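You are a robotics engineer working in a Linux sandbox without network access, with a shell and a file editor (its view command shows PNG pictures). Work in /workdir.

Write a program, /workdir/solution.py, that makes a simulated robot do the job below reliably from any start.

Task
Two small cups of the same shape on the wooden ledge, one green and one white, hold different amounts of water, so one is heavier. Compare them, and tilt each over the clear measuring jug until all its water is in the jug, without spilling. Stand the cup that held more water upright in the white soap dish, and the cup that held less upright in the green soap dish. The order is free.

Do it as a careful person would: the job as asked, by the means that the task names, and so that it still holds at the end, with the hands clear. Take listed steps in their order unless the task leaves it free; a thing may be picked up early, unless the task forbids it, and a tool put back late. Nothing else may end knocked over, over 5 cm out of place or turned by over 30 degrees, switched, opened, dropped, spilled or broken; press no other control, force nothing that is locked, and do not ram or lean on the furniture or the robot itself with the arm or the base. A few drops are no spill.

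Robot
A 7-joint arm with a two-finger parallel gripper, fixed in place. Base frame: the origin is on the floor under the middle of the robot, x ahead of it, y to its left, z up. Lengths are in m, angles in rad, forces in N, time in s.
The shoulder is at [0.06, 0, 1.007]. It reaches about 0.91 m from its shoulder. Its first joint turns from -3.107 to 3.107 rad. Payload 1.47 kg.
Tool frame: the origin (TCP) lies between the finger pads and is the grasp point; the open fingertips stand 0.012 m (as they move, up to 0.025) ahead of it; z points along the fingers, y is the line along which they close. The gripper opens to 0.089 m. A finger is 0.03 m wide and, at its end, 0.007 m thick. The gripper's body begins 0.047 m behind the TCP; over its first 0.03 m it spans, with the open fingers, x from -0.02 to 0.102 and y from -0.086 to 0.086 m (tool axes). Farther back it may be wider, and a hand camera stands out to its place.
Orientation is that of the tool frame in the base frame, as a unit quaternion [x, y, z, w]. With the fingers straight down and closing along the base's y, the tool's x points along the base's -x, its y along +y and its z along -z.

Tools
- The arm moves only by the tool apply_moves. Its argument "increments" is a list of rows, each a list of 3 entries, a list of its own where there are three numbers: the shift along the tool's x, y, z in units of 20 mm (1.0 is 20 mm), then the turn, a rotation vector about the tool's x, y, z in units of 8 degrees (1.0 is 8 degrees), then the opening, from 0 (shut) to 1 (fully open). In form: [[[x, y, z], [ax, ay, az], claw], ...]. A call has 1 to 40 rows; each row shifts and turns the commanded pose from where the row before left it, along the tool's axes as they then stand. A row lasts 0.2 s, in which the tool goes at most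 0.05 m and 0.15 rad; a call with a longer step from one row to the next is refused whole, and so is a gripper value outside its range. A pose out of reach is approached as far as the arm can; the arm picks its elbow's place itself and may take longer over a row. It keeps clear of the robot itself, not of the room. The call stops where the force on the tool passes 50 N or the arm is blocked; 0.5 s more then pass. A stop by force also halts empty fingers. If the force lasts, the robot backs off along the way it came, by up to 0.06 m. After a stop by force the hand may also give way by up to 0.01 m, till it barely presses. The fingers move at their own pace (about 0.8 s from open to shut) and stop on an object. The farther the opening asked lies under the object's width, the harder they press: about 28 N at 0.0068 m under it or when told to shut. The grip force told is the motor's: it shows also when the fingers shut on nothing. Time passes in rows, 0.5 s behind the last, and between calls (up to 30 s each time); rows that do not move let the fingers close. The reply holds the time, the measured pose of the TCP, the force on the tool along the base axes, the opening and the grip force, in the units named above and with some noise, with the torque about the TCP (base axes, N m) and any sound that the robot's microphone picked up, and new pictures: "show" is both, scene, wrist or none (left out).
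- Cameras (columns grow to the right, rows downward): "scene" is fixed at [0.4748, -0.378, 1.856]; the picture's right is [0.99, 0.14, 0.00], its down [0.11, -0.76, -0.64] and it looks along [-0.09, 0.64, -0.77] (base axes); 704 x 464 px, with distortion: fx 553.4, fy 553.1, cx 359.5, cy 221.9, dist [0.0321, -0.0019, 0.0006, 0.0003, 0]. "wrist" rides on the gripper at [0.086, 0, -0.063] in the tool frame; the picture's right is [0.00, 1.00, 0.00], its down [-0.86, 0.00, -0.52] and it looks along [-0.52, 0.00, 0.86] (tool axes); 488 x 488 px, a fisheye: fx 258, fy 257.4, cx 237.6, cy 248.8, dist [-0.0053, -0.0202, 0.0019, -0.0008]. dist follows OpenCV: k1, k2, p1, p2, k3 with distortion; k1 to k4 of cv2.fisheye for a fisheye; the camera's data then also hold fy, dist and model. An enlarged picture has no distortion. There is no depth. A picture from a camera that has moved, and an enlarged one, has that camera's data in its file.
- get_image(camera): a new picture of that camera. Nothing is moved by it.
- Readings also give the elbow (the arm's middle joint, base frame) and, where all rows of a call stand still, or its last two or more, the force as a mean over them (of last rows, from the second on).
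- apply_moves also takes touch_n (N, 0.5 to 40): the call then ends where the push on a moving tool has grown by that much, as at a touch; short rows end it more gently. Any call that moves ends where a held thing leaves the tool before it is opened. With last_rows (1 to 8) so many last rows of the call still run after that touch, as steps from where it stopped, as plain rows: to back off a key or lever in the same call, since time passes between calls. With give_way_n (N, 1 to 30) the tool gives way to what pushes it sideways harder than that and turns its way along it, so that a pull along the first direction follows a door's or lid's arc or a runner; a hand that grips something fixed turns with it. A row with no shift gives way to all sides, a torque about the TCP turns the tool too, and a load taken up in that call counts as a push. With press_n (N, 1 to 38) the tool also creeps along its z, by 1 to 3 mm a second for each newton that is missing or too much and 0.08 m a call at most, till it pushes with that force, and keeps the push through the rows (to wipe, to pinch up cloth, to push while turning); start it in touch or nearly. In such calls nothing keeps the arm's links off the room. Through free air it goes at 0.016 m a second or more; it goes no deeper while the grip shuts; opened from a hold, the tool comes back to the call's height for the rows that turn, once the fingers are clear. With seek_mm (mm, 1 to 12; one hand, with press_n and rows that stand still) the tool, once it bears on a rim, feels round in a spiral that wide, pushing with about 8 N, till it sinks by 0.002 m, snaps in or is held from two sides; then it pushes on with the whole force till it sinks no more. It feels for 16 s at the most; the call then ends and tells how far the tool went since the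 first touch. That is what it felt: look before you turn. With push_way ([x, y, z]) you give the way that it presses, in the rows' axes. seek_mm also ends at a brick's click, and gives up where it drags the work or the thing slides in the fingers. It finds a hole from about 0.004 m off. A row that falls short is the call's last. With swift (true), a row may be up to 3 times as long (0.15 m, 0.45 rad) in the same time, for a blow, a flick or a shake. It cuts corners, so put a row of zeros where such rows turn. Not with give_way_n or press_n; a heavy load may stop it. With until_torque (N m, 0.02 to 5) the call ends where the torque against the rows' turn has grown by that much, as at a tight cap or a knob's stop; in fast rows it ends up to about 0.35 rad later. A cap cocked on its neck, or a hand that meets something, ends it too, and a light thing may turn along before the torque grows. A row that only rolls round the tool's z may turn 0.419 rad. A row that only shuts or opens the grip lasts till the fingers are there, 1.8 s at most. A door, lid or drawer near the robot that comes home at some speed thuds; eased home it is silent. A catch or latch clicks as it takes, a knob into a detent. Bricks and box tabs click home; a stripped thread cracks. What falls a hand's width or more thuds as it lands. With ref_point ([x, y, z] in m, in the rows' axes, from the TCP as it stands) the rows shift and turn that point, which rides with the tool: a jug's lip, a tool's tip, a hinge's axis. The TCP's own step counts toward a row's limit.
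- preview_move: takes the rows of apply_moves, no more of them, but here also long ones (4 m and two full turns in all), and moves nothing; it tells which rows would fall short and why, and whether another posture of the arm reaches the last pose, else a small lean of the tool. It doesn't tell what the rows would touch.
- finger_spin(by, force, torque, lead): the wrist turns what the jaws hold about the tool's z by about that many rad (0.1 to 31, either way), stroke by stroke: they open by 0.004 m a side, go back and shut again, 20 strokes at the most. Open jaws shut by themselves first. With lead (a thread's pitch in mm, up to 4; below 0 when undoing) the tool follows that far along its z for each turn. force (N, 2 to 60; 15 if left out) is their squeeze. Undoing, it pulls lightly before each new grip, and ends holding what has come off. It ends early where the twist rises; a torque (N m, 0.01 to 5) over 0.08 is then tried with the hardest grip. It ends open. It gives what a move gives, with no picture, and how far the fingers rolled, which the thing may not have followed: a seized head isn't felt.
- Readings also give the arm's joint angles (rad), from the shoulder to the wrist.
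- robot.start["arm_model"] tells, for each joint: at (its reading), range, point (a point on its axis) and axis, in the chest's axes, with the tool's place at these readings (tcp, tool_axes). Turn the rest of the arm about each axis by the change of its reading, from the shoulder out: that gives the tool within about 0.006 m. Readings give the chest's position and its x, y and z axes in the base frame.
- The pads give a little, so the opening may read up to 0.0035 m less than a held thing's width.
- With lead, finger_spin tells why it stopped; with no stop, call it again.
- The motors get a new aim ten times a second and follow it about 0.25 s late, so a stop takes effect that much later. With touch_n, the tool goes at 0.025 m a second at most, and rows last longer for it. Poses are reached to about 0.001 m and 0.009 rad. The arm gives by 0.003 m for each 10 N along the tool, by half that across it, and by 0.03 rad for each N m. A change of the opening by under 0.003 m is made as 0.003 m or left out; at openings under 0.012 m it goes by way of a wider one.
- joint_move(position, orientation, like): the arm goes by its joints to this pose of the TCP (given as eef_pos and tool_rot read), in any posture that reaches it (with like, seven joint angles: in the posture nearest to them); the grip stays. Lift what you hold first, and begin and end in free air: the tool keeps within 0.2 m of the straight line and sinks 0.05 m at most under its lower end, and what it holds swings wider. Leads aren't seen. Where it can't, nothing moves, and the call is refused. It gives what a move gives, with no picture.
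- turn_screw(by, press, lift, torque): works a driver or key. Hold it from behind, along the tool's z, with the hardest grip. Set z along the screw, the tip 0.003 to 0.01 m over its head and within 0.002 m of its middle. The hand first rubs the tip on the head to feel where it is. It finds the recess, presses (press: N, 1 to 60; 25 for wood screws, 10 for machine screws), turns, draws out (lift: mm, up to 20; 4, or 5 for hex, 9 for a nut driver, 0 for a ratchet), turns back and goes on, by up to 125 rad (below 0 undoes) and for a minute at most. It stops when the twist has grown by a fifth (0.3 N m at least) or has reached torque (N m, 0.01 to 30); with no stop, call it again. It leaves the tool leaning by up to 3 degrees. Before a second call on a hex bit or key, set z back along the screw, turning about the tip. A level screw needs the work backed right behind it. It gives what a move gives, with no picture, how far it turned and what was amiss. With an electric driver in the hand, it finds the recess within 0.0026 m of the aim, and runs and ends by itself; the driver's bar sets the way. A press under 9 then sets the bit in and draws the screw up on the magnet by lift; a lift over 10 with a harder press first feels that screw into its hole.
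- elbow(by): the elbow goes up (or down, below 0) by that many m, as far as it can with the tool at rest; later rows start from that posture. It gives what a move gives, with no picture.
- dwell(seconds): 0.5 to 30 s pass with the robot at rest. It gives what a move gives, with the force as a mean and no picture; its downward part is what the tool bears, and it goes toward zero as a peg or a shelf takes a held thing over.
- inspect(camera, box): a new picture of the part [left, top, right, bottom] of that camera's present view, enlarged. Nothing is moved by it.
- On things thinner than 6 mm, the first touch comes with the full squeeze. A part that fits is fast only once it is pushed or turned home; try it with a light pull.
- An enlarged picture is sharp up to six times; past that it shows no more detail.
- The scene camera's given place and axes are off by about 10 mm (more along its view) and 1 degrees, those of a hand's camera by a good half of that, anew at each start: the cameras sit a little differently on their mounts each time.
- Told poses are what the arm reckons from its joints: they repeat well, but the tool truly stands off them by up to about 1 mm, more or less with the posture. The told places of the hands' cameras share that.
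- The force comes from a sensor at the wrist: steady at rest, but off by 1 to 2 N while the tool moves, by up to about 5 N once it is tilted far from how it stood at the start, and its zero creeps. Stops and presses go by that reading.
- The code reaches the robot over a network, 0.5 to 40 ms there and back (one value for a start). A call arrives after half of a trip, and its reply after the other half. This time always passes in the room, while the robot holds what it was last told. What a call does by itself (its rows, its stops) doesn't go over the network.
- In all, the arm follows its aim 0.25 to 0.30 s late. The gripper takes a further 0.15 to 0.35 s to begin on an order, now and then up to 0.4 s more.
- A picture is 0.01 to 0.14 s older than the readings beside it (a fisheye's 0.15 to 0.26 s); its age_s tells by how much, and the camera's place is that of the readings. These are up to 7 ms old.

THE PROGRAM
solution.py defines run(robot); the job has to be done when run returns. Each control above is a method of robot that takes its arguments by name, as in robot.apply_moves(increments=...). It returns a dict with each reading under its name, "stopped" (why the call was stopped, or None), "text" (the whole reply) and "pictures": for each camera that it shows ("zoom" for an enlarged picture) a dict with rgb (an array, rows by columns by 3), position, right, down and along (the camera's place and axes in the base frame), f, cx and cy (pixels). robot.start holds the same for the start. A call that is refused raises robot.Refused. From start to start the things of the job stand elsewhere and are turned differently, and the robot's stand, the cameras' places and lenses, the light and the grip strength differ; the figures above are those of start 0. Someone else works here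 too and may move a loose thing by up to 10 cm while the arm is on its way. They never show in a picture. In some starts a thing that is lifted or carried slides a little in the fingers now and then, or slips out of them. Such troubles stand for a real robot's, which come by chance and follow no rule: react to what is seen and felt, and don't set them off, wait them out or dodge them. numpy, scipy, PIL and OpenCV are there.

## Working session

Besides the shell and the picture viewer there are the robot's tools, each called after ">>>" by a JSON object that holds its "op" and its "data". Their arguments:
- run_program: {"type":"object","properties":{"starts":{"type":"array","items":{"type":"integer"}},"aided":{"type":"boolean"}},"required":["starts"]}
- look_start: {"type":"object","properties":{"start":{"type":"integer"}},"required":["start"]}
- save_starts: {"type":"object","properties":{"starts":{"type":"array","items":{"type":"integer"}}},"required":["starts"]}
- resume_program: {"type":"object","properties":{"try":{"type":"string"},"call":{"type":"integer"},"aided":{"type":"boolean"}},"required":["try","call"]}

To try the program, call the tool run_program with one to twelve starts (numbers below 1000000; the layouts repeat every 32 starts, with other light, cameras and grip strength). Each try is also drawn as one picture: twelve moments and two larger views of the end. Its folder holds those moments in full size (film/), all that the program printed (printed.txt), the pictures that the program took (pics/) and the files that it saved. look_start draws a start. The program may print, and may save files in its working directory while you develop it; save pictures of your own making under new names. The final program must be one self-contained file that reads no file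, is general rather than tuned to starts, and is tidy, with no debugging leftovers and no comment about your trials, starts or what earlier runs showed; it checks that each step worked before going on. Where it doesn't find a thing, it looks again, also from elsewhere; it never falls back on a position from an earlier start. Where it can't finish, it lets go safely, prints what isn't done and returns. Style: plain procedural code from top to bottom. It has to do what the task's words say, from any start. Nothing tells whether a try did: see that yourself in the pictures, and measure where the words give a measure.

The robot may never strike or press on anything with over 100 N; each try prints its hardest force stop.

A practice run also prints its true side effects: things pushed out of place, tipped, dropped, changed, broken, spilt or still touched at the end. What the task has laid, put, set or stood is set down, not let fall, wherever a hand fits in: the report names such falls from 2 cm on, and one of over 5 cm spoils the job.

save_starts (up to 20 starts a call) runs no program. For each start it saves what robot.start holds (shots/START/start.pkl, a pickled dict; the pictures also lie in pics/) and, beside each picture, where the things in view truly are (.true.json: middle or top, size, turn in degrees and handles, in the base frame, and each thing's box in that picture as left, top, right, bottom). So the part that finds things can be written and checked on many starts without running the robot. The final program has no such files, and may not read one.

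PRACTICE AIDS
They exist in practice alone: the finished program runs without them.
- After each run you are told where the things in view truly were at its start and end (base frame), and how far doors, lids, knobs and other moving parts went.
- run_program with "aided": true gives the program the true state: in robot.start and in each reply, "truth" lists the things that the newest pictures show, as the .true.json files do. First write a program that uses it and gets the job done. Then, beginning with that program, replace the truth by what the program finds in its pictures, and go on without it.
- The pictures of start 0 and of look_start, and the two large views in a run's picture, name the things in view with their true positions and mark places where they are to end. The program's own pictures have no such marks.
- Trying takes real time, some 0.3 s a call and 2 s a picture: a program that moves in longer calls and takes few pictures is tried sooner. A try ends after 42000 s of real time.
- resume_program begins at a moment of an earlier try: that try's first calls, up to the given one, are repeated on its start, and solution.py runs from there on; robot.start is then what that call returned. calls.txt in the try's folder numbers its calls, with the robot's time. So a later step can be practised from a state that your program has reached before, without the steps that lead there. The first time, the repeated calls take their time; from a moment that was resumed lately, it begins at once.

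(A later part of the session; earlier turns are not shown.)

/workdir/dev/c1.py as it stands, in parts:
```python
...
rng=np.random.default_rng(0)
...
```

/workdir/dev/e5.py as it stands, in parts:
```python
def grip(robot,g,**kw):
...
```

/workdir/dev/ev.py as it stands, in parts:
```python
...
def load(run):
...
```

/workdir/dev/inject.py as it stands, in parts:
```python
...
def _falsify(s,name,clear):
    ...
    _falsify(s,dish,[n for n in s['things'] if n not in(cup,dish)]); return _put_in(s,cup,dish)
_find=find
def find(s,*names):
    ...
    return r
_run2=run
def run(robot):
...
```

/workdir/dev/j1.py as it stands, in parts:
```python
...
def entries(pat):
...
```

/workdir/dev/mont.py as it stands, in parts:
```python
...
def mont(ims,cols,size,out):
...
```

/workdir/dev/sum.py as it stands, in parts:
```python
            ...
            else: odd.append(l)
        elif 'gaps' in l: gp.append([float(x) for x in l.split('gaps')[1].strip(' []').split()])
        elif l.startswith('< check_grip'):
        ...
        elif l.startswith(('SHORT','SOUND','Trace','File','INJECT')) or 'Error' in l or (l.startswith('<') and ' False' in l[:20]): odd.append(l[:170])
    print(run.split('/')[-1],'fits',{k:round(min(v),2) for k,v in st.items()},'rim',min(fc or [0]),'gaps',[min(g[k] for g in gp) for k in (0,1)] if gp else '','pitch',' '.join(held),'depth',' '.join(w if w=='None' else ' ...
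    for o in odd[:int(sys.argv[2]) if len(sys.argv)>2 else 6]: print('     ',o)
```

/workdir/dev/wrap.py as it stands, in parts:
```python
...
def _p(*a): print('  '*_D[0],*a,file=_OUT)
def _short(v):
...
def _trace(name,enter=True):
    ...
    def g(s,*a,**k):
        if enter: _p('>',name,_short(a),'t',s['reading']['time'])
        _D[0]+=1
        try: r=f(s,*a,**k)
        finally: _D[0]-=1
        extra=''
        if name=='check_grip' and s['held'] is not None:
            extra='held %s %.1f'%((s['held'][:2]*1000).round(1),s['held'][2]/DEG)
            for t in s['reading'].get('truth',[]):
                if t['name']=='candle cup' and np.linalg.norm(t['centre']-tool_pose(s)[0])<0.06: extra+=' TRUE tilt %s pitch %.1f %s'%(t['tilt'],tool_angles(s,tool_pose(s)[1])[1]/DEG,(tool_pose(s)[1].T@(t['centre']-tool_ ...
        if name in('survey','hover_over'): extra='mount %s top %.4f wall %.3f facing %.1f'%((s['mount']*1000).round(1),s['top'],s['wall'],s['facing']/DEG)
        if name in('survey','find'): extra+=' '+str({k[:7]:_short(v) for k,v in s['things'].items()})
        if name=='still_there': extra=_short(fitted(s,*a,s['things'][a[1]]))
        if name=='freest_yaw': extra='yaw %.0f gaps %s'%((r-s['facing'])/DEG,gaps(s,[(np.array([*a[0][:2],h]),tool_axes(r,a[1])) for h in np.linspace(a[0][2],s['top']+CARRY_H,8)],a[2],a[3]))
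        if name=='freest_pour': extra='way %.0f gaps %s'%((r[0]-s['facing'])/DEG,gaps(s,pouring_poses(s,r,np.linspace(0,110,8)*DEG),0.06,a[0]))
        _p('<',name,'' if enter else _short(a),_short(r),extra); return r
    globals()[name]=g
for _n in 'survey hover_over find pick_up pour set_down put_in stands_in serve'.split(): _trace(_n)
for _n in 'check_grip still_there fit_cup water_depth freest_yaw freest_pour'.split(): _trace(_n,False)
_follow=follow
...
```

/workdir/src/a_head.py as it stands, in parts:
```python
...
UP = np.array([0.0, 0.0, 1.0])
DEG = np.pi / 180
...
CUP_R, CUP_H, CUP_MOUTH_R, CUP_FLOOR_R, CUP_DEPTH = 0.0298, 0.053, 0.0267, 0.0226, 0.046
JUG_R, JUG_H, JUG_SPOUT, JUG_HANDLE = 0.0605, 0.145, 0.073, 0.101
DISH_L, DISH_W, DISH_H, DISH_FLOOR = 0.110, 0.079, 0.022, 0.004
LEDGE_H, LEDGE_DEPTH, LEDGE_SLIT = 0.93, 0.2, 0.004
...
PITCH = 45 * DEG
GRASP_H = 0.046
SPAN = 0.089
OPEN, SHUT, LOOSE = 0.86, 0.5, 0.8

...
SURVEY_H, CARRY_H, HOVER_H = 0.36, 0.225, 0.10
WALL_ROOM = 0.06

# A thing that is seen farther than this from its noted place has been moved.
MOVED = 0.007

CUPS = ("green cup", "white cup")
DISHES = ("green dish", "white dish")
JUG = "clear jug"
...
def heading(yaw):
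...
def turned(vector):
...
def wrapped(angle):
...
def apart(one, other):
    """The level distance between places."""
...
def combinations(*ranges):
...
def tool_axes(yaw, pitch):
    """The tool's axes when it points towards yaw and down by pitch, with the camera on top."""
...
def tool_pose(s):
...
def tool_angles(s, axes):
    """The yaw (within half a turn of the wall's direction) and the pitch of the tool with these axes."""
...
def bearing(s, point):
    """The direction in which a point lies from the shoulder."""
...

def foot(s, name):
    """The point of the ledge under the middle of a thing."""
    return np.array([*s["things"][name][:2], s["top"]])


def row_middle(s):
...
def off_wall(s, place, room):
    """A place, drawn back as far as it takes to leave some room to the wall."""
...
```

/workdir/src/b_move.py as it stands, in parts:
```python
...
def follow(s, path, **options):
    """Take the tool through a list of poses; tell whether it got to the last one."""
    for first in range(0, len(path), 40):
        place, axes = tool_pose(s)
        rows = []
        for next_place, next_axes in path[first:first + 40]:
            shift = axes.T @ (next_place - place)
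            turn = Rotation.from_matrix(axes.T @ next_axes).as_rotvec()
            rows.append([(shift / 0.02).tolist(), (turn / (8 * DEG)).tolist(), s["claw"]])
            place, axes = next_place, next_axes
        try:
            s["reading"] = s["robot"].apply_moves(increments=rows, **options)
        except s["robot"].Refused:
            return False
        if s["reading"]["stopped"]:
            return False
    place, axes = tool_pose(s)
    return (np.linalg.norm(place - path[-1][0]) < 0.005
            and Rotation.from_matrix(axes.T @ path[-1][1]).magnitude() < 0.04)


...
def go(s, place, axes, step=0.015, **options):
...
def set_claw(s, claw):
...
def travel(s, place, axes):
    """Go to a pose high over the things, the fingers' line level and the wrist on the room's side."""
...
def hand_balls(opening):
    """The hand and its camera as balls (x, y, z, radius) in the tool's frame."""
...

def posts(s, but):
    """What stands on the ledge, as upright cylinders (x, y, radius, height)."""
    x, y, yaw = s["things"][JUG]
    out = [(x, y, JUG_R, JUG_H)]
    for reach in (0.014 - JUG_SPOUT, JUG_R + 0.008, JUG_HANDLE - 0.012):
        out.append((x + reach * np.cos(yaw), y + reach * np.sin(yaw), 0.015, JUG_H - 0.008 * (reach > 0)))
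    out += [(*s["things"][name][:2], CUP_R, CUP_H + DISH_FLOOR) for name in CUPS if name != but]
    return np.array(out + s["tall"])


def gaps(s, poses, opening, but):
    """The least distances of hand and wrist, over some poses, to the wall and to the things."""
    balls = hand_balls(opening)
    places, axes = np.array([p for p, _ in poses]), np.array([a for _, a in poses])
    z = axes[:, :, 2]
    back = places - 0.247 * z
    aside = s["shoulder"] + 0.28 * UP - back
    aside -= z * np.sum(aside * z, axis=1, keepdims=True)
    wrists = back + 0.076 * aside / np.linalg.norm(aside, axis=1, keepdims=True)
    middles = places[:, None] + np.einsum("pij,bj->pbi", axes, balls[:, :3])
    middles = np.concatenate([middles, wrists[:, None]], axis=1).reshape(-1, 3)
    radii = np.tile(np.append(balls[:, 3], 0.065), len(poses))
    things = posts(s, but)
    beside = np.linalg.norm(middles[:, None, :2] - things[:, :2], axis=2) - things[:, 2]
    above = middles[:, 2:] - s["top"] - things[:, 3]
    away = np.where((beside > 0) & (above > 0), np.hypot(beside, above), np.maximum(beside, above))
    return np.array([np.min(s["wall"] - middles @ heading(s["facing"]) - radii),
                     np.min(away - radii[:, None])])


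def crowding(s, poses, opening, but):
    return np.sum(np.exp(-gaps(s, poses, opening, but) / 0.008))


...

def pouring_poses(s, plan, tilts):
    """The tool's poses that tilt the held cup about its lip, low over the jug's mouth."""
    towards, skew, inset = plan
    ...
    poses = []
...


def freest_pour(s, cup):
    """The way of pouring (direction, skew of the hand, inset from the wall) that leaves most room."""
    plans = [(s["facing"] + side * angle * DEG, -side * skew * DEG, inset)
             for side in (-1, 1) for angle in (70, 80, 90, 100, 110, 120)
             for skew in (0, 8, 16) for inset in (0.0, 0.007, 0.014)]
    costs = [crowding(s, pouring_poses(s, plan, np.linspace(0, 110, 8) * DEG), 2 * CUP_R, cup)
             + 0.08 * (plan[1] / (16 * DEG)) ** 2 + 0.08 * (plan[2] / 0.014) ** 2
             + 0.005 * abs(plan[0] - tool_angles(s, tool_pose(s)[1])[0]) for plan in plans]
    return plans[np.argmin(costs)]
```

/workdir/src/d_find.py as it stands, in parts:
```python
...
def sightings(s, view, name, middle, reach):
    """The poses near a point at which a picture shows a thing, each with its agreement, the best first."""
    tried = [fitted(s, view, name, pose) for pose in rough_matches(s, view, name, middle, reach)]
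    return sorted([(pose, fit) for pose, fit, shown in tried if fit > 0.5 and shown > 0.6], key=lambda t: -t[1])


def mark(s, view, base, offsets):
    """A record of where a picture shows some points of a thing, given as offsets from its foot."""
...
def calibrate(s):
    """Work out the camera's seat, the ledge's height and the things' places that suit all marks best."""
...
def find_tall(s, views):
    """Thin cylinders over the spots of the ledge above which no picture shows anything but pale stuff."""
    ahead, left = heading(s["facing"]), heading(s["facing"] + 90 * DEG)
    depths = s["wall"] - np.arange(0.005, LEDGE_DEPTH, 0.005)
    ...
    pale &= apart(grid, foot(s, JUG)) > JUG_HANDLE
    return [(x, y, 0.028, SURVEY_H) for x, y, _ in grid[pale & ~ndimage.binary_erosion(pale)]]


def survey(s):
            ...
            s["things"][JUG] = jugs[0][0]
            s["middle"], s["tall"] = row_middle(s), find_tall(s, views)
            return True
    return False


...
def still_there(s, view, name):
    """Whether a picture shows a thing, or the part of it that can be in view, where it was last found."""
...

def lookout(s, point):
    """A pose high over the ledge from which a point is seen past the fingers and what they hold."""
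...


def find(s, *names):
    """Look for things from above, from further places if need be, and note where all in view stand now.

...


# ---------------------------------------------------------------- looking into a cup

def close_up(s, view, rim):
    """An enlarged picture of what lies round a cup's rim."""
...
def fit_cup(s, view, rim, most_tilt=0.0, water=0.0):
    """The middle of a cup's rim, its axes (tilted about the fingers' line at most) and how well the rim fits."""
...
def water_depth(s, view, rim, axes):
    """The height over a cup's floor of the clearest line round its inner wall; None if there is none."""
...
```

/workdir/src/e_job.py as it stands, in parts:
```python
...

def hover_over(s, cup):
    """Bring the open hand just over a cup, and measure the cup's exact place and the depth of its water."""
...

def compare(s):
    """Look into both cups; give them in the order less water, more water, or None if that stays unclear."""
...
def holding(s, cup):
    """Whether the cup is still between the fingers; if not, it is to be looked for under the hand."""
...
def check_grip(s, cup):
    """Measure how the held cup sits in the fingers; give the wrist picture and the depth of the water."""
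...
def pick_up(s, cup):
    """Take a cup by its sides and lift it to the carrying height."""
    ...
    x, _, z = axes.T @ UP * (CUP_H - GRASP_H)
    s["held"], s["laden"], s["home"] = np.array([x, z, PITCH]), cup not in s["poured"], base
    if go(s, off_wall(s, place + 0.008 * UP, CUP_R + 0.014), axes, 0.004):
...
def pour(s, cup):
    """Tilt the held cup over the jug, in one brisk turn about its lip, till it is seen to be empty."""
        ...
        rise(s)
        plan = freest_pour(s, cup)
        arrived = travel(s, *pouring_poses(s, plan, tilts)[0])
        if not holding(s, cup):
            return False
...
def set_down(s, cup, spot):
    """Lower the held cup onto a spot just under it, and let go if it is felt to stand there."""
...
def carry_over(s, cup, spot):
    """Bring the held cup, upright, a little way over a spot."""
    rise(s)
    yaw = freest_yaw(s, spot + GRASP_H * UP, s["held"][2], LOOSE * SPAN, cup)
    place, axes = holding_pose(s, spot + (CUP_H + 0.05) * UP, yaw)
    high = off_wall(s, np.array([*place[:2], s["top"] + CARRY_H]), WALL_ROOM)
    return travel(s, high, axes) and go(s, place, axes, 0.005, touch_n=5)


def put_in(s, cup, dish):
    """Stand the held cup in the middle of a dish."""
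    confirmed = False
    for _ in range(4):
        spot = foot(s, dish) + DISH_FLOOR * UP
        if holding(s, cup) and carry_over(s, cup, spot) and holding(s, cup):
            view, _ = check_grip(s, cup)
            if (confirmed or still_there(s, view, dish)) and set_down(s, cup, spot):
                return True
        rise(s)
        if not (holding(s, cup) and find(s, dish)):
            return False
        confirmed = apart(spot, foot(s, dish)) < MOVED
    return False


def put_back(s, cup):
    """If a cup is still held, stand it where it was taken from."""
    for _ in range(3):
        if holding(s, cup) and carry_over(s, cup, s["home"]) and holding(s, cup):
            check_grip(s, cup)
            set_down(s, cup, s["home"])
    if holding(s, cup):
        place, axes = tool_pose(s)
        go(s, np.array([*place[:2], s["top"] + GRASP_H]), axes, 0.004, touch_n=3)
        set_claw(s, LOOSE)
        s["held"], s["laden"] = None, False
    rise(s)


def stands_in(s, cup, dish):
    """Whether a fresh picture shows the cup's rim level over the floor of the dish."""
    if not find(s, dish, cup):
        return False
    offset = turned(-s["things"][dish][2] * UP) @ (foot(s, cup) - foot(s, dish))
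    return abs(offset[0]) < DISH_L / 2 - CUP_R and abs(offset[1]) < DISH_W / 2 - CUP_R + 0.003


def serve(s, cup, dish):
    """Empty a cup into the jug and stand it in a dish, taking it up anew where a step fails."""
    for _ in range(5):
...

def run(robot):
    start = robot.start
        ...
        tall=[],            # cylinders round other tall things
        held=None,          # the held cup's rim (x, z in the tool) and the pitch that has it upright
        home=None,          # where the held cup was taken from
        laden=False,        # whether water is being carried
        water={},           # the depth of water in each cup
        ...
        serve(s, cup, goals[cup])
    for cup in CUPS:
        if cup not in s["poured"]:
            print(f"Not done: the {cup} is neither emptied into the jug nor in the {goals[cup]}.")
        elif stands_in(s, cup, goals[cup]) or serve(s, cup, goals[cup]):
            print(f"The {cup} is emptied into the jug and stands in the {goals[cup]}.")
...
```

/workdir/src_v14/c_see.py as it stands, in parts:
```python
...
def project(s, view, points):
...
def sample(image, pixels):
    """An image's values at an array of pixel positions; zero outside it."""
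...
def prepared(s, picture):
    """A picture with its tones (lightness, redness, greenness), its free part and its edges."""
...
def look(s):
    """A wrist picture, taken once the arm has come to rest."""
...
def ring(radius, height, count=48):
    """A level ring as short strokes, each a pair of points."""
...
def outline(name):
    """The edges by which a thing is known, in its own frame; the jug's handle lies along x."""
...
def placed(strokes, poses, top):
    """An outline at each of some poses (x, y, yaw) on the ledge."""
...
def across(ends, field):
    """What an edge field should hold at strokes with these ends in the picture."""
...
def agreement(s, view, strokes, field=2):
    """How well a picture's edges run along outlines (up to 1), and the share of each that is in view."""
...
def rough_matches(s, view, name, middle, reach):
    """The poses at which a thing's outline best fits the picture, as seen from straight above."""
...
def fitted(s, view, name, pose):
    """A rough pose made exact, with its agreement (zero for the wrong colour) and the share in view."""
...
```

View /tmp/j.png

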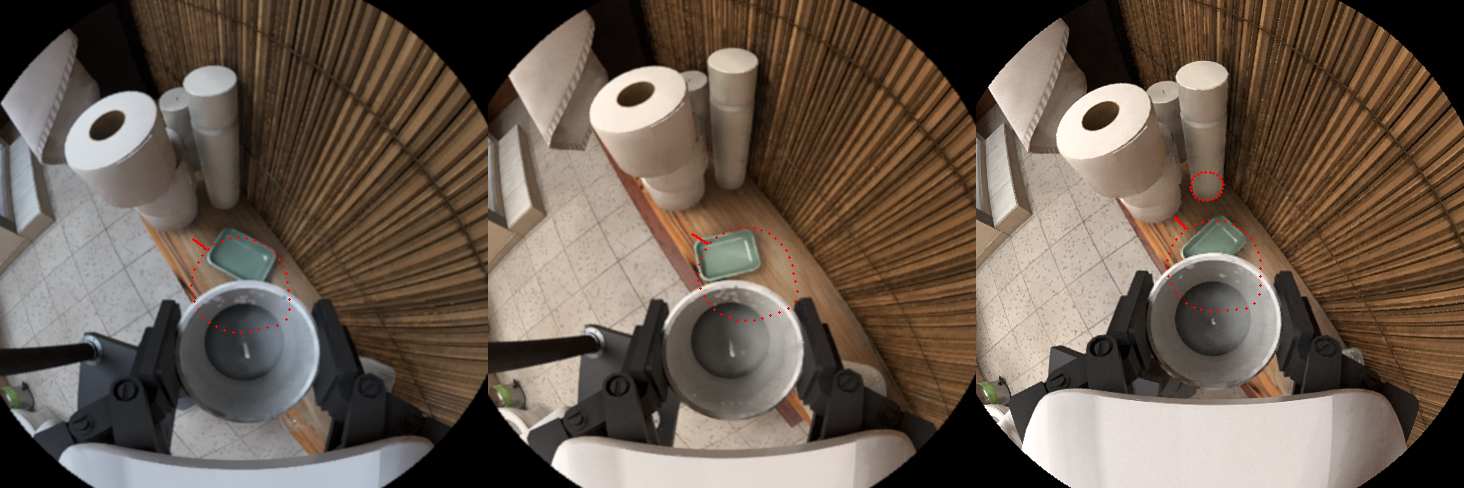

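```bash
cd /workdir && cat > dev/j5.py <<'E'
exec(open('/workdir/dev/j1.py').read().split("if __name__")[0])
sys.path.insert(0,'/workdir/dev'); from mont import mont
ims=[]
def draw(s,v,t):
    im=v['rgb'][...,::-1].copy()
    for st in (outline(JUG),ring(0.048,0.002)):
        for p in project(s,v,placed(st,t[None],s['top']))[0,::4,0]: cv2.circle(im,np.round(p).astype(int).tolist(),1,(0,0,255),-1)
    return im
for run,idx in (('014_start11',(7,)),('014_start14',(14,16,17)),('015_start37',(7,)),('014_start1',(7,))):
    L=pickle.load(open(f'/workdir/runs/{run}/log.pkl','rb'))
    for i in idx:
        stack,s,pic=L[i]; print(run,i,stack,s['reading']['time']); ims.append(draw(s,prepared(s,pic),s['things'][JUG]))
mont(ims,3,(488,488),'/tmp/j.png')
R=np.arange(0.038,0.058,0.001); acc=0
for k,run,L in entries('014'):
    for stack,s,pic in L[6:7]:
        v=prepared(s,pic); acc=acc+np.array([agreement(s,v,placed(ring(r,0.003),s['things'][JUG][None],s['top']))[0][0] for r in R])
print(dict(zip(R.round(3).tolist(),(acc/11).round(2).tolist())))
E
python dev/j5.py
```

```text
014_start11 7 ['run', 'compare', '<genexpr>', 'hover_over', 'look'] 59.2
014_start14 14 ['serve', 'pick_up', 'hover_over', 'look'] 110.7
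014_start14 16 ['run', 'serve', 'pick_up', 'look'] 115.7
014_start14 17 ['serve', 'pick_up', 'check_grip', 'look'] 123.5
015_start37 7 ['run', 'compare', '<genexpr>', 'hover_over', 'look'] 57.6
014_start1 7 ['run', 'compare', '<genexpr>', 'hover_over', 'look'] 59.4
{0.038: 0.04, 0.039: 0.04, 0.04: 0.04, 0.041: 0.04, 0.042: 0.07, 0.043: 0.14, 0.044: 0.25, 0.045: 0.39, 0.046: 0.51, 0.047: 0.59, 0.048: 0.6, 0.049: 0.58, 0.05: 0.53, 0.051: 0.46, 0.052: 0.35, 0.053: 0.23, 0.054: 0.13, 0.055: 0.07, 0.056: 0.04, 0.057: 0.03, 0.058: 0.02}
```

View /tmp/j.png

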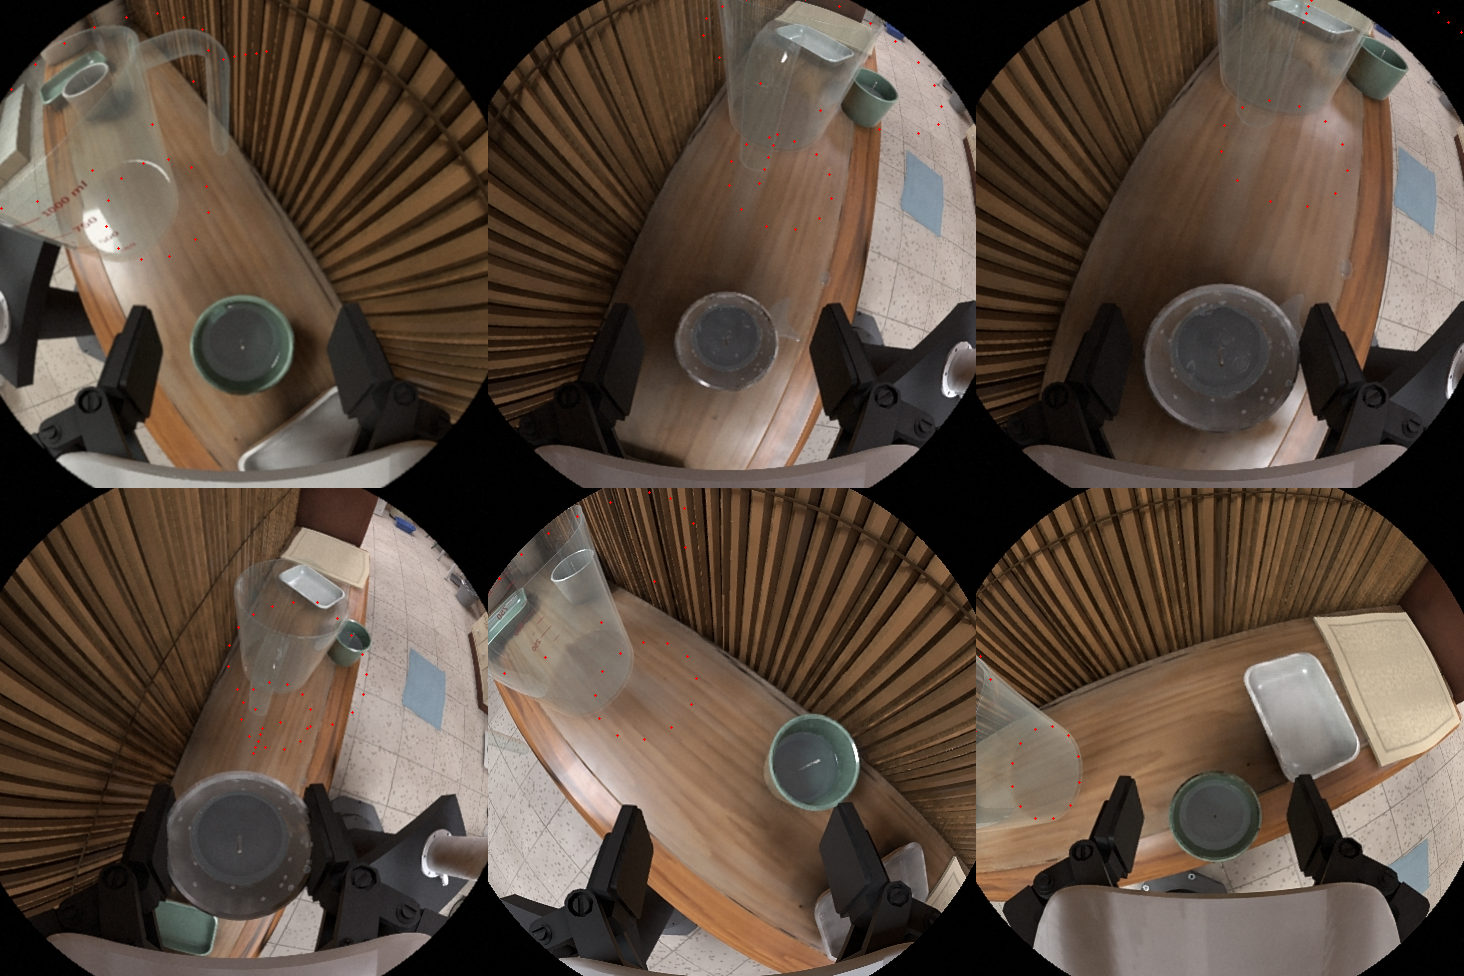

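```bash
cd /workdir && cat > dev/j6.py <<'E'
exec(open('/workdir/dev/j1.py').read().split("if __name__")[0])
def silhouette(s,v,base):
    pts=project(s,v,base+np.vstack([ring(JUG_R,JUG_H,48)[:,0],ring(0.049,0.002,48)[:,0]])).astype(np.float32)
    hull=cv2.convexHull(pts,clockwise=True)[:,0]; hull=np.vstack([hull,hull[:1]])
    d=np.r_[0,np.cumsum(np.linalg.norm(np.diff(hull,axis=0),axis=1))]
    u=np.linspace(0,d[-1],101); p=np.column_stack([np.interp(u,d,hull[:,i]) for i in (0,1)])
    ends=np.stack([p[:-1],p[1:]],1)[None]; px=ends.mean(-2)
    shown=sample(v['free'],px).mean()
    return [np.sum(sample(v['edges'][f],px)*across(ends,f),-1).mean()/max(shown,0.05) for f in (1,2)],shown
def scores(s,v,base):
    G=[base+[dx,dy,0] for dx in (-.003,0,.003) for dy in (-.003,0,.003)]
    r=[silhouette(s,v,b) for b in G]
    rg=agreement(s,v,np.array([b+ring(0.0485,0.003) for b in G]))
    both=agreement(s,v,np.array([b+np.vstack([ring(0.0485,0.003),ring(JUG_R,JUG_H)]) for b in G]))
    return [*np.max([x[0] for x in r],0),rg[0].max(),both[0].max(),r[4][1]]
res={}
for k,run,L in entries('01[34]'):
    if k in (11,14): continue
    for i,(stack,s,pic) in enumerate(L):
        kind={('pick_up','check_grip','look'):'high',('put_in','check_grip','look'):'dish'}.get(tuple(stack[-3:])) or ('hover' if stack[-2:]==['hover_over','look'] else None)
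        if not kind: continue
        v=prepared(s,pic); b=foot(s,JUG); to=tool_pose(s)[0]-b; a0=np.arctan2(to[1],to[0])
        res.setdefault(kind,[[],[]]); res[kind][0].append(scores(s,v,b))
        for d in (0.02,0.05,0.08):
            for a in (-1,0,1): res[kind][1].append(scores(s,v,b-d*heading(a0+a)))
for kind,(t,f) in res.items():
    t,f=np.array(t),np.array(f); print(kind,len(t),'shown<.2',(t[:,4]<0.2).sum()); t=t[t[:,4]>0.2]; f=f[f[:,4]>0.2]
    for q in (0,10,50): print('  true',q,np.percentile(t,q,axis=0))
    for q in (50,95,100): print('  false',q,np.percentile(f,q,axis=0))
E
python dev/j6.py
cat > dev/lay.py <<'E'
import json,numpy as np,pickle,glob
out=[]
for k in range(20):
    T=json.load(open(f'/workdir/shots/{k}/pics/000_scene.true.json'))['things']
    fs=glob.glob(f'/workdir/runs/01[234]_start{k}/out.txt')
    l=[l for l in open(fs[0]) if '< survey' in l][0].split(); wall=float(l[l.index('wall')+1]); fa=np.radians(45*np.sign(float(l[l.index('facing')+1])))
    n=np.array([np.cos(fa),np.sin(fa)]); lf=np.array([-n[1],n[0]])
    th=sorted([t for t in T if t['name'] in('candle cup','measuring jug','soap dish')],key=lambda t:np.dot(t['centre'][:2],lf))
    if len(th)<5: print(k,'missing'); continue
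    out.append(dict(k=k,wall=wall,facing=fa,things={nm:np.array([*t['centre'][:2],np.radians(t['yaw'])]) for nm,t in zip(('white dish','green cup','clear jug','white cup','green dish'),th)}))
    j=out[-1]['things']['clear jug']; j[:2]-=0.014*np.array([np.cos(j[2]),np.sin(j[2])])
    print(k,wall,' '.join('%4.0f,%3.0f'%(1000*(p[:2]-j[:2])@lf,1000*(wall-p[:2]@n)) for p in out[-1]['things'].values()))
pickle.dump(out,open('/workdir/dev/layouts.pkl','wb'))
E
python dev/lay.py
```

```text
hover 52 shown<.2 7
  true 0 [0.321 0.387 0.166 0.186 0.328]
  true 10 [0.464 0.43  0.275 0.259 0.425]
  true 50 [0.564 0.537 0.353 0.336 0.52 ]
  false 50 [0.072 0.1   0.042 0.034 0.49 ]
  false 95 [0.256 0.263 0.144 0.14  0.687]
  false 100 [0.47  0.412 0.22  0.22  0.996]
high 34 shown<.2 0
  true 0 [0.286 0.346 0.286 0.224 0.221]
  true 10 [0.348 0.374 0.329 0.313 0.551]
  true 50 [0.458 0.482 0.402 0.381 0.901]
  false 50 [0.061 0.074 0.039 0.038 0.992]
  false 95 [0.192 0.207 0.159 0.147 1.   ]
  false 100 [0.33  0.27  0.411 0.314 1.   ]
dish 34 shown<.2 26
  true 0 [0.775 0.666 0.457 0.457 0.202]
  true 10 [0.799 0.666 0.54  0.54  0.207]
  true 50 [0.853 0.745 0.67  0.67  0.242]
  false 50 [0.092 0.145 0.114 0.114 0.223]
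  false 95 [0.254 0.472 0.418 0.418 0.298]
  false 100 [0.27  0.571 0.449 0.449 0.32 ]
0 0.612 -278,112 -150,144    0, 91  143, 80  271, 84
1 0.61 -250,110 -151,161    0, 74  173, 95  310, 81
2 0.562 -235,112 -145,148    0,139  127,166  303, 60
3 0.612 -260,112 -125, 54    0,102  154, 91  292,172
4 0.61 -247,110 -138,130    0, 96  182, 94  282,110
5 0.612 -274, 97 -144, 51    0, 77  175, 31  279,145
6 0.66 -229,145 -128,156    0, 77  162, 53  293,126
7 0.611 -256,117 -139, 48    0,126  194,141  302, 76
8 0.603 -268,103 -146,101    0,102  144, 23  284,122
9 0.61 -242, 84 -145, 77    0,136  187, 86  297,138
10 0.613 -274,113 -154,163    0,137  134,168  250,143
11 0.61 -242, 82 -130, 85    0, 94  174,109  275,135
12 0.611 -261, 60 -157, 86    0,110  162, 36  291,108
13 0.613 -257, 61 -149, 90    0,102  149,133  259, 88
14 0.661 -255, 88 -140,167    0,101  159, 82  313, 75
15 0.71 -290, 62 -156, 44    0,115  139, 30  267,132
16 0.663 -281, 64 -178,151    0,143  140,133  293,124
17 0.609 -284,150 -178, 63    0, 94  138,102  252,102
18 0.61 -260,110 -145,161    0, 87  175, 95  279,145
19 0.614 -243, 84 -156,178    0,118  130,101  281,133
```

```bash
cd /workdir && cat > dev/mc.py <<'E'
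import pickle,glob,sys
for f in sorted(glob.glob('/workdir/src_v14/[a-b]_*.py')): exec(open(f).read())
LAY=pickle.load(open('/workdir/dev/layouts.pkl','rb')); rng=np.random.default_rng(1)
def posts(s,but):
    x,y,yaw=s['things'][JUG]; c,n=np.cos(yaw),np.sin(yaw)
    out=[(x,y,JUG_R,JUG_H,0.083),(x-0.059*c,y-0.059*n,0.015,JUG_H,0.3),(x+.068*c,y+.068*n,0.013,JUG_H-.008,0),(x+.089*c,y+.089*n,0.013,JUG_H-.012,0)]
    return np.array(out)
def gap(s,places,axes,opening):
    b=hand_balls(opening); m=(places[:,None]+b[:,:3]@axes.T).reshape(-1,3); r=np.tile(b[:,3],len(places)); t=posts(s,None)
    above=m[:,2:]-s['top']-t[:,3]; beside=np.linalg.norm(m[:,None,:2]-t[:,:2],axis=2)-t[:,2]-t[:,4]*np.minimum(above,0)
    away=np.where((beside>0)&(above>0),np.hypot(beside,above),np.maximum(beside,above))
    return min(np.min(s['wall']-m@heading(s['facing'])-r)+0.002,np.min(away-r[:,None]))
def best(s,cup,ways,pitches,op=0.0765,backs=(0,)):
    g=-1
    for p in pitches:
      for back,rise in ways:
       for bk in backs:
        for yaw in s['facing']+np.array(sorted(range(-90,91,5),key=abs))*DEG:
            ax=tool_axes(yaw,p*DEG); a=foot(s,cup)+GRASP_H*UP-bk*ax[:,2]; b=a-back*heading(yaw)+rise*UP; c=b.copy(); c[2]=s['top']+0.2
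            g=max(g,gap(s,np.vstack([np.linspace(a,b,5),np.linspace(b,c,6)]),ax,op))
            if g>0.004: return g
    return g
V=[(0,0.05)]; S=V+[(0.04,0.04),(0.09,0.03)]
opts={'vertical':(V,[45]),'slant':(S,[45]),'slant+pitch':(S,[45,32,60]),'slant+narrow':(S,[45],0.07),'all':(S,[45,32,60],0.07,(0,0.01))}
cnt={k:0 for k in opts}; cs={k:0 for k in opts}; n=0
for l in LAY:
    lf=heading(l['facing']+90*DEG); m=0
    while m<15:
        s=dict(l,top=0.93,things={k:v.copy() for k,v in l['things'].items()}); s['wall']=0.01+round((l['wall']-.01)/.05)*.05
        s['things'][JUG]+=rng.uniform(0.03,0.1)*heading(rng.uniform(0,6.283)); P=posts(s,None)
        d=s['wall']-P[:,:2]@heading(s['facing'])[:2]
        if (d-P[:,2]).min()<0.003 or d[0]>0.16: continue
        if any((apart(P[[0,2,3]],foot(s,c))-P[[0,2,3],2]).min()<CUP_R for c in CUPS): continue
        m+=1; n+=1; cup=min(CUPS,key=lambda c:apart(foot(s,c),foot(s,JUG)))
        for k,o in opts.items():
            if best(s,cup,*o)<0.004:
                cnt[k]+=1; q=dict(s,things=dict(s['things'])); q['things'][JUG]=s['things'][JUG]+0.042*lf*np.sign((foot(s,JUG)-foot(s,cup))@lf)
                cs[k]+=best(q,cup,*o)<0.004
print(n,'blocked',cnt,'still blocked after a shift of the jug',{k:int(v) for k,v in cs.items()})
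E
time python dev/mc.py
```

```text
300 blocked {'vertical': 68, 'slant': 61, 'slant+pitch': 51, 'slant+narrow': 53, 'all': 37} still blocked after a shift of the jug {'vertical': 15, 'slant': 14, 'slant+pitch': 6, 'slant+narrow': 12, 'all': 4}
real	0m13.155s
user	0m13.304s
sys	0m0.040s
```

```bash
cd /workdir && cat > dev/j7.py <<'E'
exec(open('/workdir/dev/j1.py').read().split("if __name__")[0])
res={}
for k,run,L in entries('01[34]'):
    if k in (6,11,14): continue
    for i,(stack,s,pic) in enumerate(L):
        if 'find' not in stack or i in (9,) or i==len(L)-3: continue
        v=prepared(s,pic)
        for name in s['things']:
            tried=[fitted(s,v,name,p) for p in rough_matches(s,v,name,foot(s,name),0.2 if name in CUPS else 0.12)]
            near=apart(foot(s,name),v['position'])<0.2
            indish=any(apart(foot(s,name),foot(s,o))<0.03 for o in s['things'] if o!=name)
            r=res.setdefault((name,'near' if near else 'far','in' if indish else ''),[[],[]])
            r[0].append(max([f for p,f,sh in tried if sh>.6 and apart(p,foot(s,name))<0.007],default=0))
            r[1].append(max([f for p,f,sh in tried if sh>.6 and apart(p,foot(s,name))>=0.007],default=0))
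for key,(t,f) in sorted(res.items()): print(key,len(t),'true',np.percentile(t,[0,10,50]),'false',np.percentile(f,[50,90,100]),'false wins',int(np.sum((np.array(f)>np.array(t))&(np.array(f)>0.5))))
E
python dev/j7.py
```

```text
('clear jug', 'far', '') 26 true [0.    0.411 0.626] false [0.38  0.423 0.442] false wins 0
('clear jug', 'near', '') 55 true [0.    0.513 0.747] false [0.378 0.432 0.498] false wins 0
('green cup', 'far', '') 16 true [0.621 0.635 0.72 ] false [0. 0. 0.] false wins 0
('green cup', 'far', 'in') 16 true [0.    0.    0.599] false [0.409 0.693 0.724] false wins 6
('green cup', 'near', '') 32 true [0.767 0.794 0.825] false [0. 0. 0.] false wins 0
('green cup', 'near', 'in') 17 true [0.66  0.702 0.74 ] false [0.    0.343 0.388] false wins 0
('green dish', 'far', '') 17 true [0.    0.824 0.85 ] false [0.    0.    0.306] false wins 0
('green dish', 'far', 'in') 32 true [0.    0.61  0.676] false [0.    0.564 0.588] false wins 1
('green dish', 'near', '') 1 true [0.551 0.551 0.551] false [0. 0. 0.] false wins 0
('green dish', 'near', 'in') 31 true [0.799 0.811 0.827] false [0.    0.    0.427] false wins 0
('white cup', 'far', '') 1 true [0.724 0.724 0.724] false [0.232 0.232 0.232] false wins 0
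('white cup', 'far', 'in') 32 true [0.    0.709 0.744] false [0.328 0.381 0.734] false wins 1
('white cup', 'near', '') 17 true [0.774 0.78  0.804] false [0.332 0.364 0.438] false wins 0
('white cup', 'near', 'in') 31 true [0.736 0.742 0.768] false [0.427 0.476 0.484] false wins 0
('white dish', 'far', '') 48 true [0.    0.783 0.846] false [0.43  0.492 0.591] false wins 0
('white dish', 'far', 'in') 16 true [0.    0.    0.568] false [0.5   0.562 0.6  ] false wins 5
('white dish', 'near', 'in') 17 true [0.79  0.829 0.844] false [0.413 0.496 0.554] false wins 0
```

```bash
cd /workdir && python - <<'E'
def sub(f,a,b):
    t=open(f).read(); assert t.count(a)==1,(f,a,t.count(a)); open(f,'w').write(t.replace(a,b))
def block(f,a,b,new):
    t=open(f).read(); i=t.index(a); j=t.index(b,i+1) if b else len(t); open(f,'w').write(t[:i]+new+t[j:])
A,B,C,D,E='src/a_head.py','src/b_move.py','src/c_see.py','src/d_find.py','src/e_job.py'
sub(A,'JUG_R, JUG_H, JUG_SPOUT, JUG_HANDLE = 0.0605, 0.145, 0.073, 0.101','JUG_R, JUG_H, JUG_SPOUT, JUG_HANDLE, JUG_TAPER = 0.0605, 0.145, 0.073, 0.101, 0.08')
sub(A,'''WALL_ROOM = 0.06
''','''WALL_ROOM = 0.06

# The room that the hand should have beside the things; it may come that much nearer to the wall.
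SPARE = 0.006
''')
sub(A,'''def foot(s, name):''','''def leftwards(s):
    """The direction along the wall, to the left of one who faces it."""
    return heading(s["facing"] + 90 * DEG)


def foot(s, name):''')
block(B,'def posts(','def gaps(','''def posts(s, but):
    """What stands on the ledge, as upright cones (x, y, radius at the top, height, taper)."""
    x, y, yaw = s["things"][JUG]
    body, spout = (0, JUG_R, JUG_H, JUG_TAPER), (0.014 - JUG_SPOUT, 0.015, JUG_H, 0.3)
    handle = [(reach, 0.015, JUG_H - 0.008, 0) for reach in (JUG_R + 0.008, JUG_HANDLE - 0.012)]
    jug = [(x + reach * np.cos(yaw), y + reach * np.sin(yaw), *shape) for reach, *shape in (body, spout, *handle)]
    cups = [(*s["things"][name][:2], CUP_R, CUP_H + DISH_FLOOR, 0) for name in CUPS if name != but]
    return np.array(jug + cups + s["tall"])


''')
sub(B,'''    beside = np.linalg.norm(middles[:, None, :2] - things[:, :2], axis=2) - things[:, 2]
    above = middles[:, 2:] - s["top"] - things[:, 3]
''','''    above = middles[:, 2:] - s["top"] - things[:, 3]
    beside = apart(middles[:, None], things) - things[:, 2] - things[:, 4] * np.minimum(above, 0)
''')
block(B,'def crowding(','def pouring_poses(','''def freest(s, choices, ways, dislikes, opening, but):
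    """The choice whose way (a list of poses) is least crowded, and the room that it leaves."""
    rooms = np.array([gaps(s, poses, opening, but) for poses in ways])
    best = np.argmin(np.sum(np.exp(-rooms / 0.008), axis=1) + dislikes)
    return choices[best], np.min(rooms[best] + [SPARE, 0])


def freest_yaw(s, spot, pitch, claw, cup):
    """The hand's best heading for going straight down to a cup's place, and the room that it leaves."""
    yaws = s["facing"] + np.arange(-90, 91, 5) * DEG
    ways = [[(spot + height * UP, tool_axes(yaw, pitch)) for height in np.linspace(GRASP_H, CARRY_H, 13)]
            for yaw in yaws]
    return freest(s, yaws, ways, 0.02 * wrapped(yaws - bearing(s, spot)) ** 2, claw * SPAN, cup)


''')
block(B,'def freest_pour(',None,'''def freest_pour(s, cup):
    """The best way of pouring (direction, skew of the hand, inset from the wall), and the room that it leaves."""
    plans = np.array([(s["facing"] + side * angle * DEG, -side * skew * DEG, inset)
                      for side in (-1, 1) for angle in (70, 80, 90, 100, 110, 120)
                      for skew in (0, 8, 16) for inset in (0.0, 0.007, 0.014)])
    ways = [pouring_poses(s, plan, np.linspace(0, 110, 8) * DEG) for plan in plans]
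    towards, skews, insets = plans.T
    swings = np.abs(towards - tool_angles(s, tool_pose(s)[1])[0])
    dislikes = 0.08 * (skews / (16 * DEG)) ** 2 + 0.08 * (insets / 0.014) ** 2 + 0.005 * swings
    return freest(s, plans, ways, dislikes, 2 * CUP_R, cup)


''')
sub(D,'return [(x, y, 0.028, SURVEY_H) for','return [(x, y, 0.028, SURVEY_H, 0) for')
block(D,'def find(s','# ---------------------------------------------------------------- looking into','''def find(s, name):
    """Look for a thing from above, from further places if need be; a new place counts once it is seen twice."""
    rise(s)
    noted = foot(s, name)
    for aside in (0, -0.09, 0.09, -0.18, 0.18):
        point = noted + aside * leftwards(s)
        for _ in range(3):
            travel(s, *lookout(s, point))
            seen = sightings(s, look(s), name, noted, 0.2 if name in CUPS else 0.125)
            if not seen:
                break
            pose = seen[0][0]
            if apart(pose, point) < MOVED:
                s["things"][name] = pose
                if apart(pose, noted) > MOVED:
                    s["marks"].pop(name, None)
                return True
            point = np.array([*pose[:2], s["top"]])
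    print(f"The {name} was not found.")
    return False


''')
sub(D,'''def lookout(s, point):''','''def jug_gone(s, view):
    """Whether a picture that has the jug's noted place in view, from the side, lacks its silhouette there."""
    points = foot(s, JUG) + np.vstack([ring(JUG_R, JUG_H), ring(JUG_R - JUG_TAPER * JUG_H, 0.002)])[:, 0]
    corners = cv2.convexHull(project(s, view, points).astype(np.float32), clockwise=True, returnPoints=False)
    hull = points[corners.ravel()]
    sides = [np.linspace(one, other, int(np.linalg.norm(other - one) / 0.008) + 2)
             for one, other in zip(hull, np.roll(hull, -1, axis=0))]
    strokes = np.vstack([np.stack([side[:-1], side[1:]], axis=1) for side in sides])
    shifts = combinations([-0.003, 0, 0.003], [-0.003, 0, 0.003], [0])[:, None, None]
    fits, shown = np.mean([agreement(s, view, strokes + shifts, field) for field in (1, 2)], axis=0)
    return fits.max() < 0.3 and shown.min() > 0.15


def lookout(s, point):''')
sub(D,'if fit > 0.5 and shown > 0.6]','if fit > 0.55 and shown > 0.6]')
t=open(D).read().replace('heading(s["facing"] + 90 * DEG)','leftwards(s)'); open(D,'w').write(t)
sub(D,'''            s["middle"], s["tall"] = row_middle(s), find_tall(s, views)
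            return True
''','''            s["middle"], s["tall"] = row_middle(s), find_tall(s, views)
            if find(s, JUG):
                return True
''')
block(E,'def hover_over(','def compare(','''def slide_jug(s, shift):
    """Pinch the jug's rim, clear of spout and handle, and slide the jug on the ledge; tell whether it went."""
    if not find(s, JUG):
        return False
    before = foot(s, JUG)
    if any(apart(before + shift, foot(s, name)) < min(JUG_R + CUP_R, apart(before, foot(s, name)))
           for name in CUPS + DISHES):
        return False
    grips = [(side, s["facing"] + side * angle * DEG) for side in (-1, 1) for angle in (90, 105, 120, 135)]
    side, outwards = min(grips, key=lambda grip: abs(np.cos(grip[1] - s["things"][JUG][2])))
    yaw = outwards - side * 90 * DEG
    place = before + (JUG_R - 0.003) * heading(outwards) + (JUG_H + 0.002) * UP
    high = off_wall(s, place + (CARRY_H - JUG_H) * UP, WALL_ROOM), tool_axes(yaw, 52 * DEG)
    axes = turned(np.cross(UP, heading(outwards)) * JUG_TAPER) @ high[1]
    s["claw"] = AJAR
    if travel(s, *high) and still_there(s, look(s), JUG) and go(s, place, axes, 0.005, touch_n=4):
        set_claw(s, 0.0)
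        go(s, place + shift, axes, 0.004, touch_n=8)
        set_claw(s, AJAR)
        go(s, tool_pose(s)[0] + 0.04 * UP, axes, 0.005)
    go(s, off_wall(s, np.array([*tool_pose(s)[0][:2], high[0][2]]), WALL_ROOM), high[1], 0.01)
    find(s, JUG)
    s["slid"] += foot(s, JUG) - before
    return apart(foot(s, JUG), before) > MOVED


def make_room(s, cup):
    """Slide the jug along the wall, a little at a time, while it leaves the hand no room at a dish or the cup."""
    for name in DISHES + (cup,):
        for _ in range(3):
            offset = (foot(s, JUG) - foot(s, name)) @ leftwards(s)
            tight = abs(offset) < 0.18 and freest_yaw(s, foot(s, name), PITCH, OPEN, cup)[1] < SPARE
            if not (tight and slide_jug(s, np.copysign(0.035, offset) * leftwards(s))):
                break


def look_into(s, cup, view):
    """Measure the exact place of the cup under the hand and the depth of its water."""
    rim = foot(s, cup) + CUP_H * UP
    view = close_up(s, view, rim)
    rim, upright, fit = fit_cup(s, view, rim)
    if fit < 0.35:
        return False
    s["things"][cup][:2] = rim[:2]
    s["water"][cup] = water_depth(s, view, rim, upright)
    if cup in s["marks"]:
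        s["marks"][cup].append(mark(s, view, rim - CUP_H * UP, ring(CUP_R, CUP_H, 4)[:, 0]))
        calibrate(s)
    return True


def hover_over(s, cup):
    """Bring the open hand just over a cup, watching that it and the jug stay in place, and look into it."""
    confirmed = False
    for _ in range(5):
        rise(s)
        s["wall"] = max(s["wall"], foot(s, cup) @ heading(s["facing"]) + CUP_R)
        make_room(s, cup)
        s["claw"], base, jug = OPEN, foot(s, cup), foot(s, JUG)
        yaw, room = freest_yaw(s, base, PITCH, OPEN, cup)
        axes = tool_axes(yaw, PITCH)
        if (room > 0 and travel(s, off_wall(s, base + CARRY_H * UP, WALL_ROOM), axes)
                and (confirmed or not jug_gone(s, look(s))) and go(s, base + HOVER_H * UP, axes, 0.005, touch_n=5)):
            view = look(s)
            if (confirmed or not jug_gone(s, view)) and still_there(s, view, cup) and look_into(s, cup, view):
                return True
        if not (find(s, cup) and find(s, JUG)):
            return False
        confirmed = apart(jug, foot(s, JUG)) < MOVED and apart(base, foot(s, cup)) < MOVED
    return False


''')
sub(E,'''    place, axes = tool_pose(s)
    if np.linalg.norm(foot(s, cup) + HOVER_H * UP - place) > 0.008 and not hover_over(s, cup):''','''    if np.linalg.norm(foot(s, cup) + HOVER_H * UP - tool_pose(s)[0]) > 0.008 and not hover_over(s, cup):''')
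sub(E,'''s["held"], s["laden"], s["home"] = np.array([x, z, PITCH]), cup not in s["poured"], base''','''s["held"], s["laden"] = np.array([x, z, PITCH]), cup not in s["poured"]''')
sub(E,'''        plan = freest_pour(s, cup)
        arrived = travel(s, *pouring_poses(s, plan, tilts)[0])
''','''        plan, room = freest_pour(s, cup)
        arrived = room > 0 and travel(s, *pouring_poses(s, plan, tilts)[0])
''')
sub(E,'''    yaw = freest_yaw(s, spot + GRASP_H * UP, s["held"][2], LOOSE * SPAN, cup)
''','''    yaw, room = freest_yaw(s, spot, s["held"][2], LOOSE, cup)
''')
sub(E,'''    return travel(s, high, axes) and go(s, place, axes, 0.005, touch_n=5)''','''    return room > 0 and travel(s, high, axes) and go(s, place, axes, 0.005, touch_n=5)''')
block(E,'def put_in(','def run(','''def put_in(s, cup, dish):
    """Stand the held cup in the middle of a dish."""
    confirmed = False
    for _ in range(3):
        spot = foot(s, dish) + DISH_FLOOR * UP
        if holding(s, cup) and carry_over(s, cup, spot) and holding(s, cup):
            view, _ = check_grip(s, cup)
            if (confirmed or still_there(s, view, dish)) and set_down(s, cup, spot):
                return True
        if not (holding(s, cup) and find(s, JUG) and find(s, dish)):
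            return False
        confirmed = apart(spot, foot(s, dish)) < MOVED
    return False


def put_aside(s, cup):
    """If a cup is still held, stand it on a free spot of the ledge."""
    line = off_wall(s, s["middle"] + LEDGE_DEPTH * heading(s["facing"]), 0.6 * LEDGE_DEPTH)
    spots = [np.array([*line[:2], s["top"]]) + aside * leftwards(s) for aside in np.arange(-0.2, 0.21, 0.02)]
    others = np.array([foot(s, name) for name in s["things"] if name != cup])
    for spot in sorted(spots, key=lambda spot: -apart(spot, others).min())[:5]:
        if holding(s, cup) and carry_over(s, cup, spot) and holding(s, cup):
            check_grip(s, cup)
            set_down(s, cup, spot)
    rise(s)


def stands_in(s, cup, dish):
    """Whether a cup that has just been found stands within the floor of a dish."""
    if not (still_there(s, look(s), dish) or find(s, dish)):
        return False
    offset = turned(-s["things"][dish][2] * UP) @ (foot(s, cup) - foot(s, dish))
    return abs(offset[0]) < DISH_L / 2 - CUP_R and abs(offset[1]) < DISH_W / 2 - CUP_R + 0.003


def serve(s, cup, dish):
    """Empty a cup into the jug and stand it in a dish, taking it up anew where a step fails."""
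    for _ in range(4):
        if s["held"] is not None:
            return False
        if pick_up(s, cup) and (cup in s["poured"] or pour(s, cup)):
            put_in(s, cup, dish)
        put_aside(s, cup)
        if holding(s, cup):
            print(f"There is no safe place to let go of the {cup}.")
            return False
        if not find(s, cup):
            return False
        if cup in s["poured"] and stands_in(s, cup, dish):
            return True
    return False


''')
sub(E,'''        home=None,          # where the held cup was taken from
''','')
sub(E,'''        held=None,   ''','''        slid=np.zeros(3),   # how far the hand has slid the jug
        held=None,   ''')
sub(E,'''    for cup in CUPS:
        if cup not in s["poured"]:''','''    if np.linalg.norm(s["slid"]) > 0.043:
        slide_jug(s, s["slid"] * [1, 1, 0] * (0.02 / np.linalg.norm(s["slid"]) - 1))
    if np.linalg.norm(s["slid"]) > 0.05:
        print("Not done: the jug was slid aside and is not back in its place.")
    for cup in CUPS:
        if cup not in s["poured"]:''')
sub(E,'elif stands_in(s, cup, goals[cup]) or serve(s, cup, goals[cup]):','elif find(s, cup) and (stands_in(s, cup, goals[cup]) or serve(s, cup, goals[cup])):')
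sub(A,'OPEN, SHUT, LOOSE = 0.86, 0.5, 0.8','OPEN, SHUT, LOOSE, AJAR = 0.86, 0.5, 0.8, 0.35')
W='dev/wrap.py'
block(W,"        if name=='freest_yaw'","        _p('<'","""        if name=='freest_yaw': extra='yaw %.0f room %.4f'%((r[0]-s['facing'])/DEG,r[1])
        if name=='freest_pour': extra='way %.0f room %.4f'%((r[0][0]-s['facing'])/DEG,r[1])
""")
sub(W,"""        if name in('survey','find'): extra+=' '+str({k[:7]:_short(v) for k,v in s['things'].items()})""","""        if name=='find': extra=_short(a)+_short(s['things'][a[0]])""")
sub(W,"'survey hover_over find pick_up","'survey slide_jug hover_over pick_up")
sub(W,"'check_grip still_there","'find jug_gone set_claw check_grip still_there")
sub(W,"""        if name=='still_there'""","""        if name=='set_claw': extra=str([s['reading'][k] for k in('opening','grip_force','contact_force')])
        if name=='still_there'""")
S='dev/sum.py'
sub(S,"elif 'gaps' in l: gp.append([float(x) for x in l.split('gaps')[1].strip(' []').split()])","elif ' room ' in l: gp.append(float(l.split()[-1]))\n        elif 'jug_gone' in l: odd+=[l]*('True' in l)\n        elif 'slide_jug' in l: odd.append(l)")
sub(S,"'gaps',[min(g[k] for g in gp) for k in (0,1)] if gp else ''","'room',min(gp or [9])")
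block('dev/inject.py','_find=find','_run2=run','''_hover=hover_over
def hover_over(s,cup):
    if cup not in _done:
        _done[cup]=1; _falsify(s,cup,[n for n in s['things'] if n!=cup])
    return _hover(s,cup)
''')
E
cat src/*.py dev/wrap.py > solution.py; cat > dev/j8.py <<'E'
exec(open('/workdir/dev/j1.py').read().split("if __name__")[0])
res={}
for k,run,L in entries('01[34]'):
    for i,(stack,s,pic) in enumerate(L):
        kind='high' if stack[-3:]==['pick_up','check_grip','look'] else 'hover' if stack[-2:]==['hover_over','look'] else None
        if not kind: continue
        v=prepared(s,pic); j=s['things'][JUG].copy(); to=tool_pose(s)[0]-foot(s,JUG); a0=np.arctan2(to[1],to[0])
        if jug_gone(s,v): print('gone',k,i,kind)
        for d in (0.012,0.025,0.06):
            for a in (-1,0,1):
                s['things'][JUG]=j-d*heading(a0+a); res.setdefault((kind,d),[]).append(jug_gone(s,v))
print({k:round(float(np.mean(v)),2) for k,v in res.items()})
E
python dev/j8.py; cat src/*.py > /tmp/final.py; python -m pyflakes /tmp/final.py 2>&1 | head
```

```text
gone 11 7 hover
gone 14 14 hover
gone 14 17 high
{('hover', 0.012): 0.69, ('hover', 0.025): 0.95, ('hover', 0.06): 0.94, ('high', 0.012): 0.78, ('high', 0.025): 0.99, ('high', 0.06): 0.98}
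python3.13: No module named pyflakes
```

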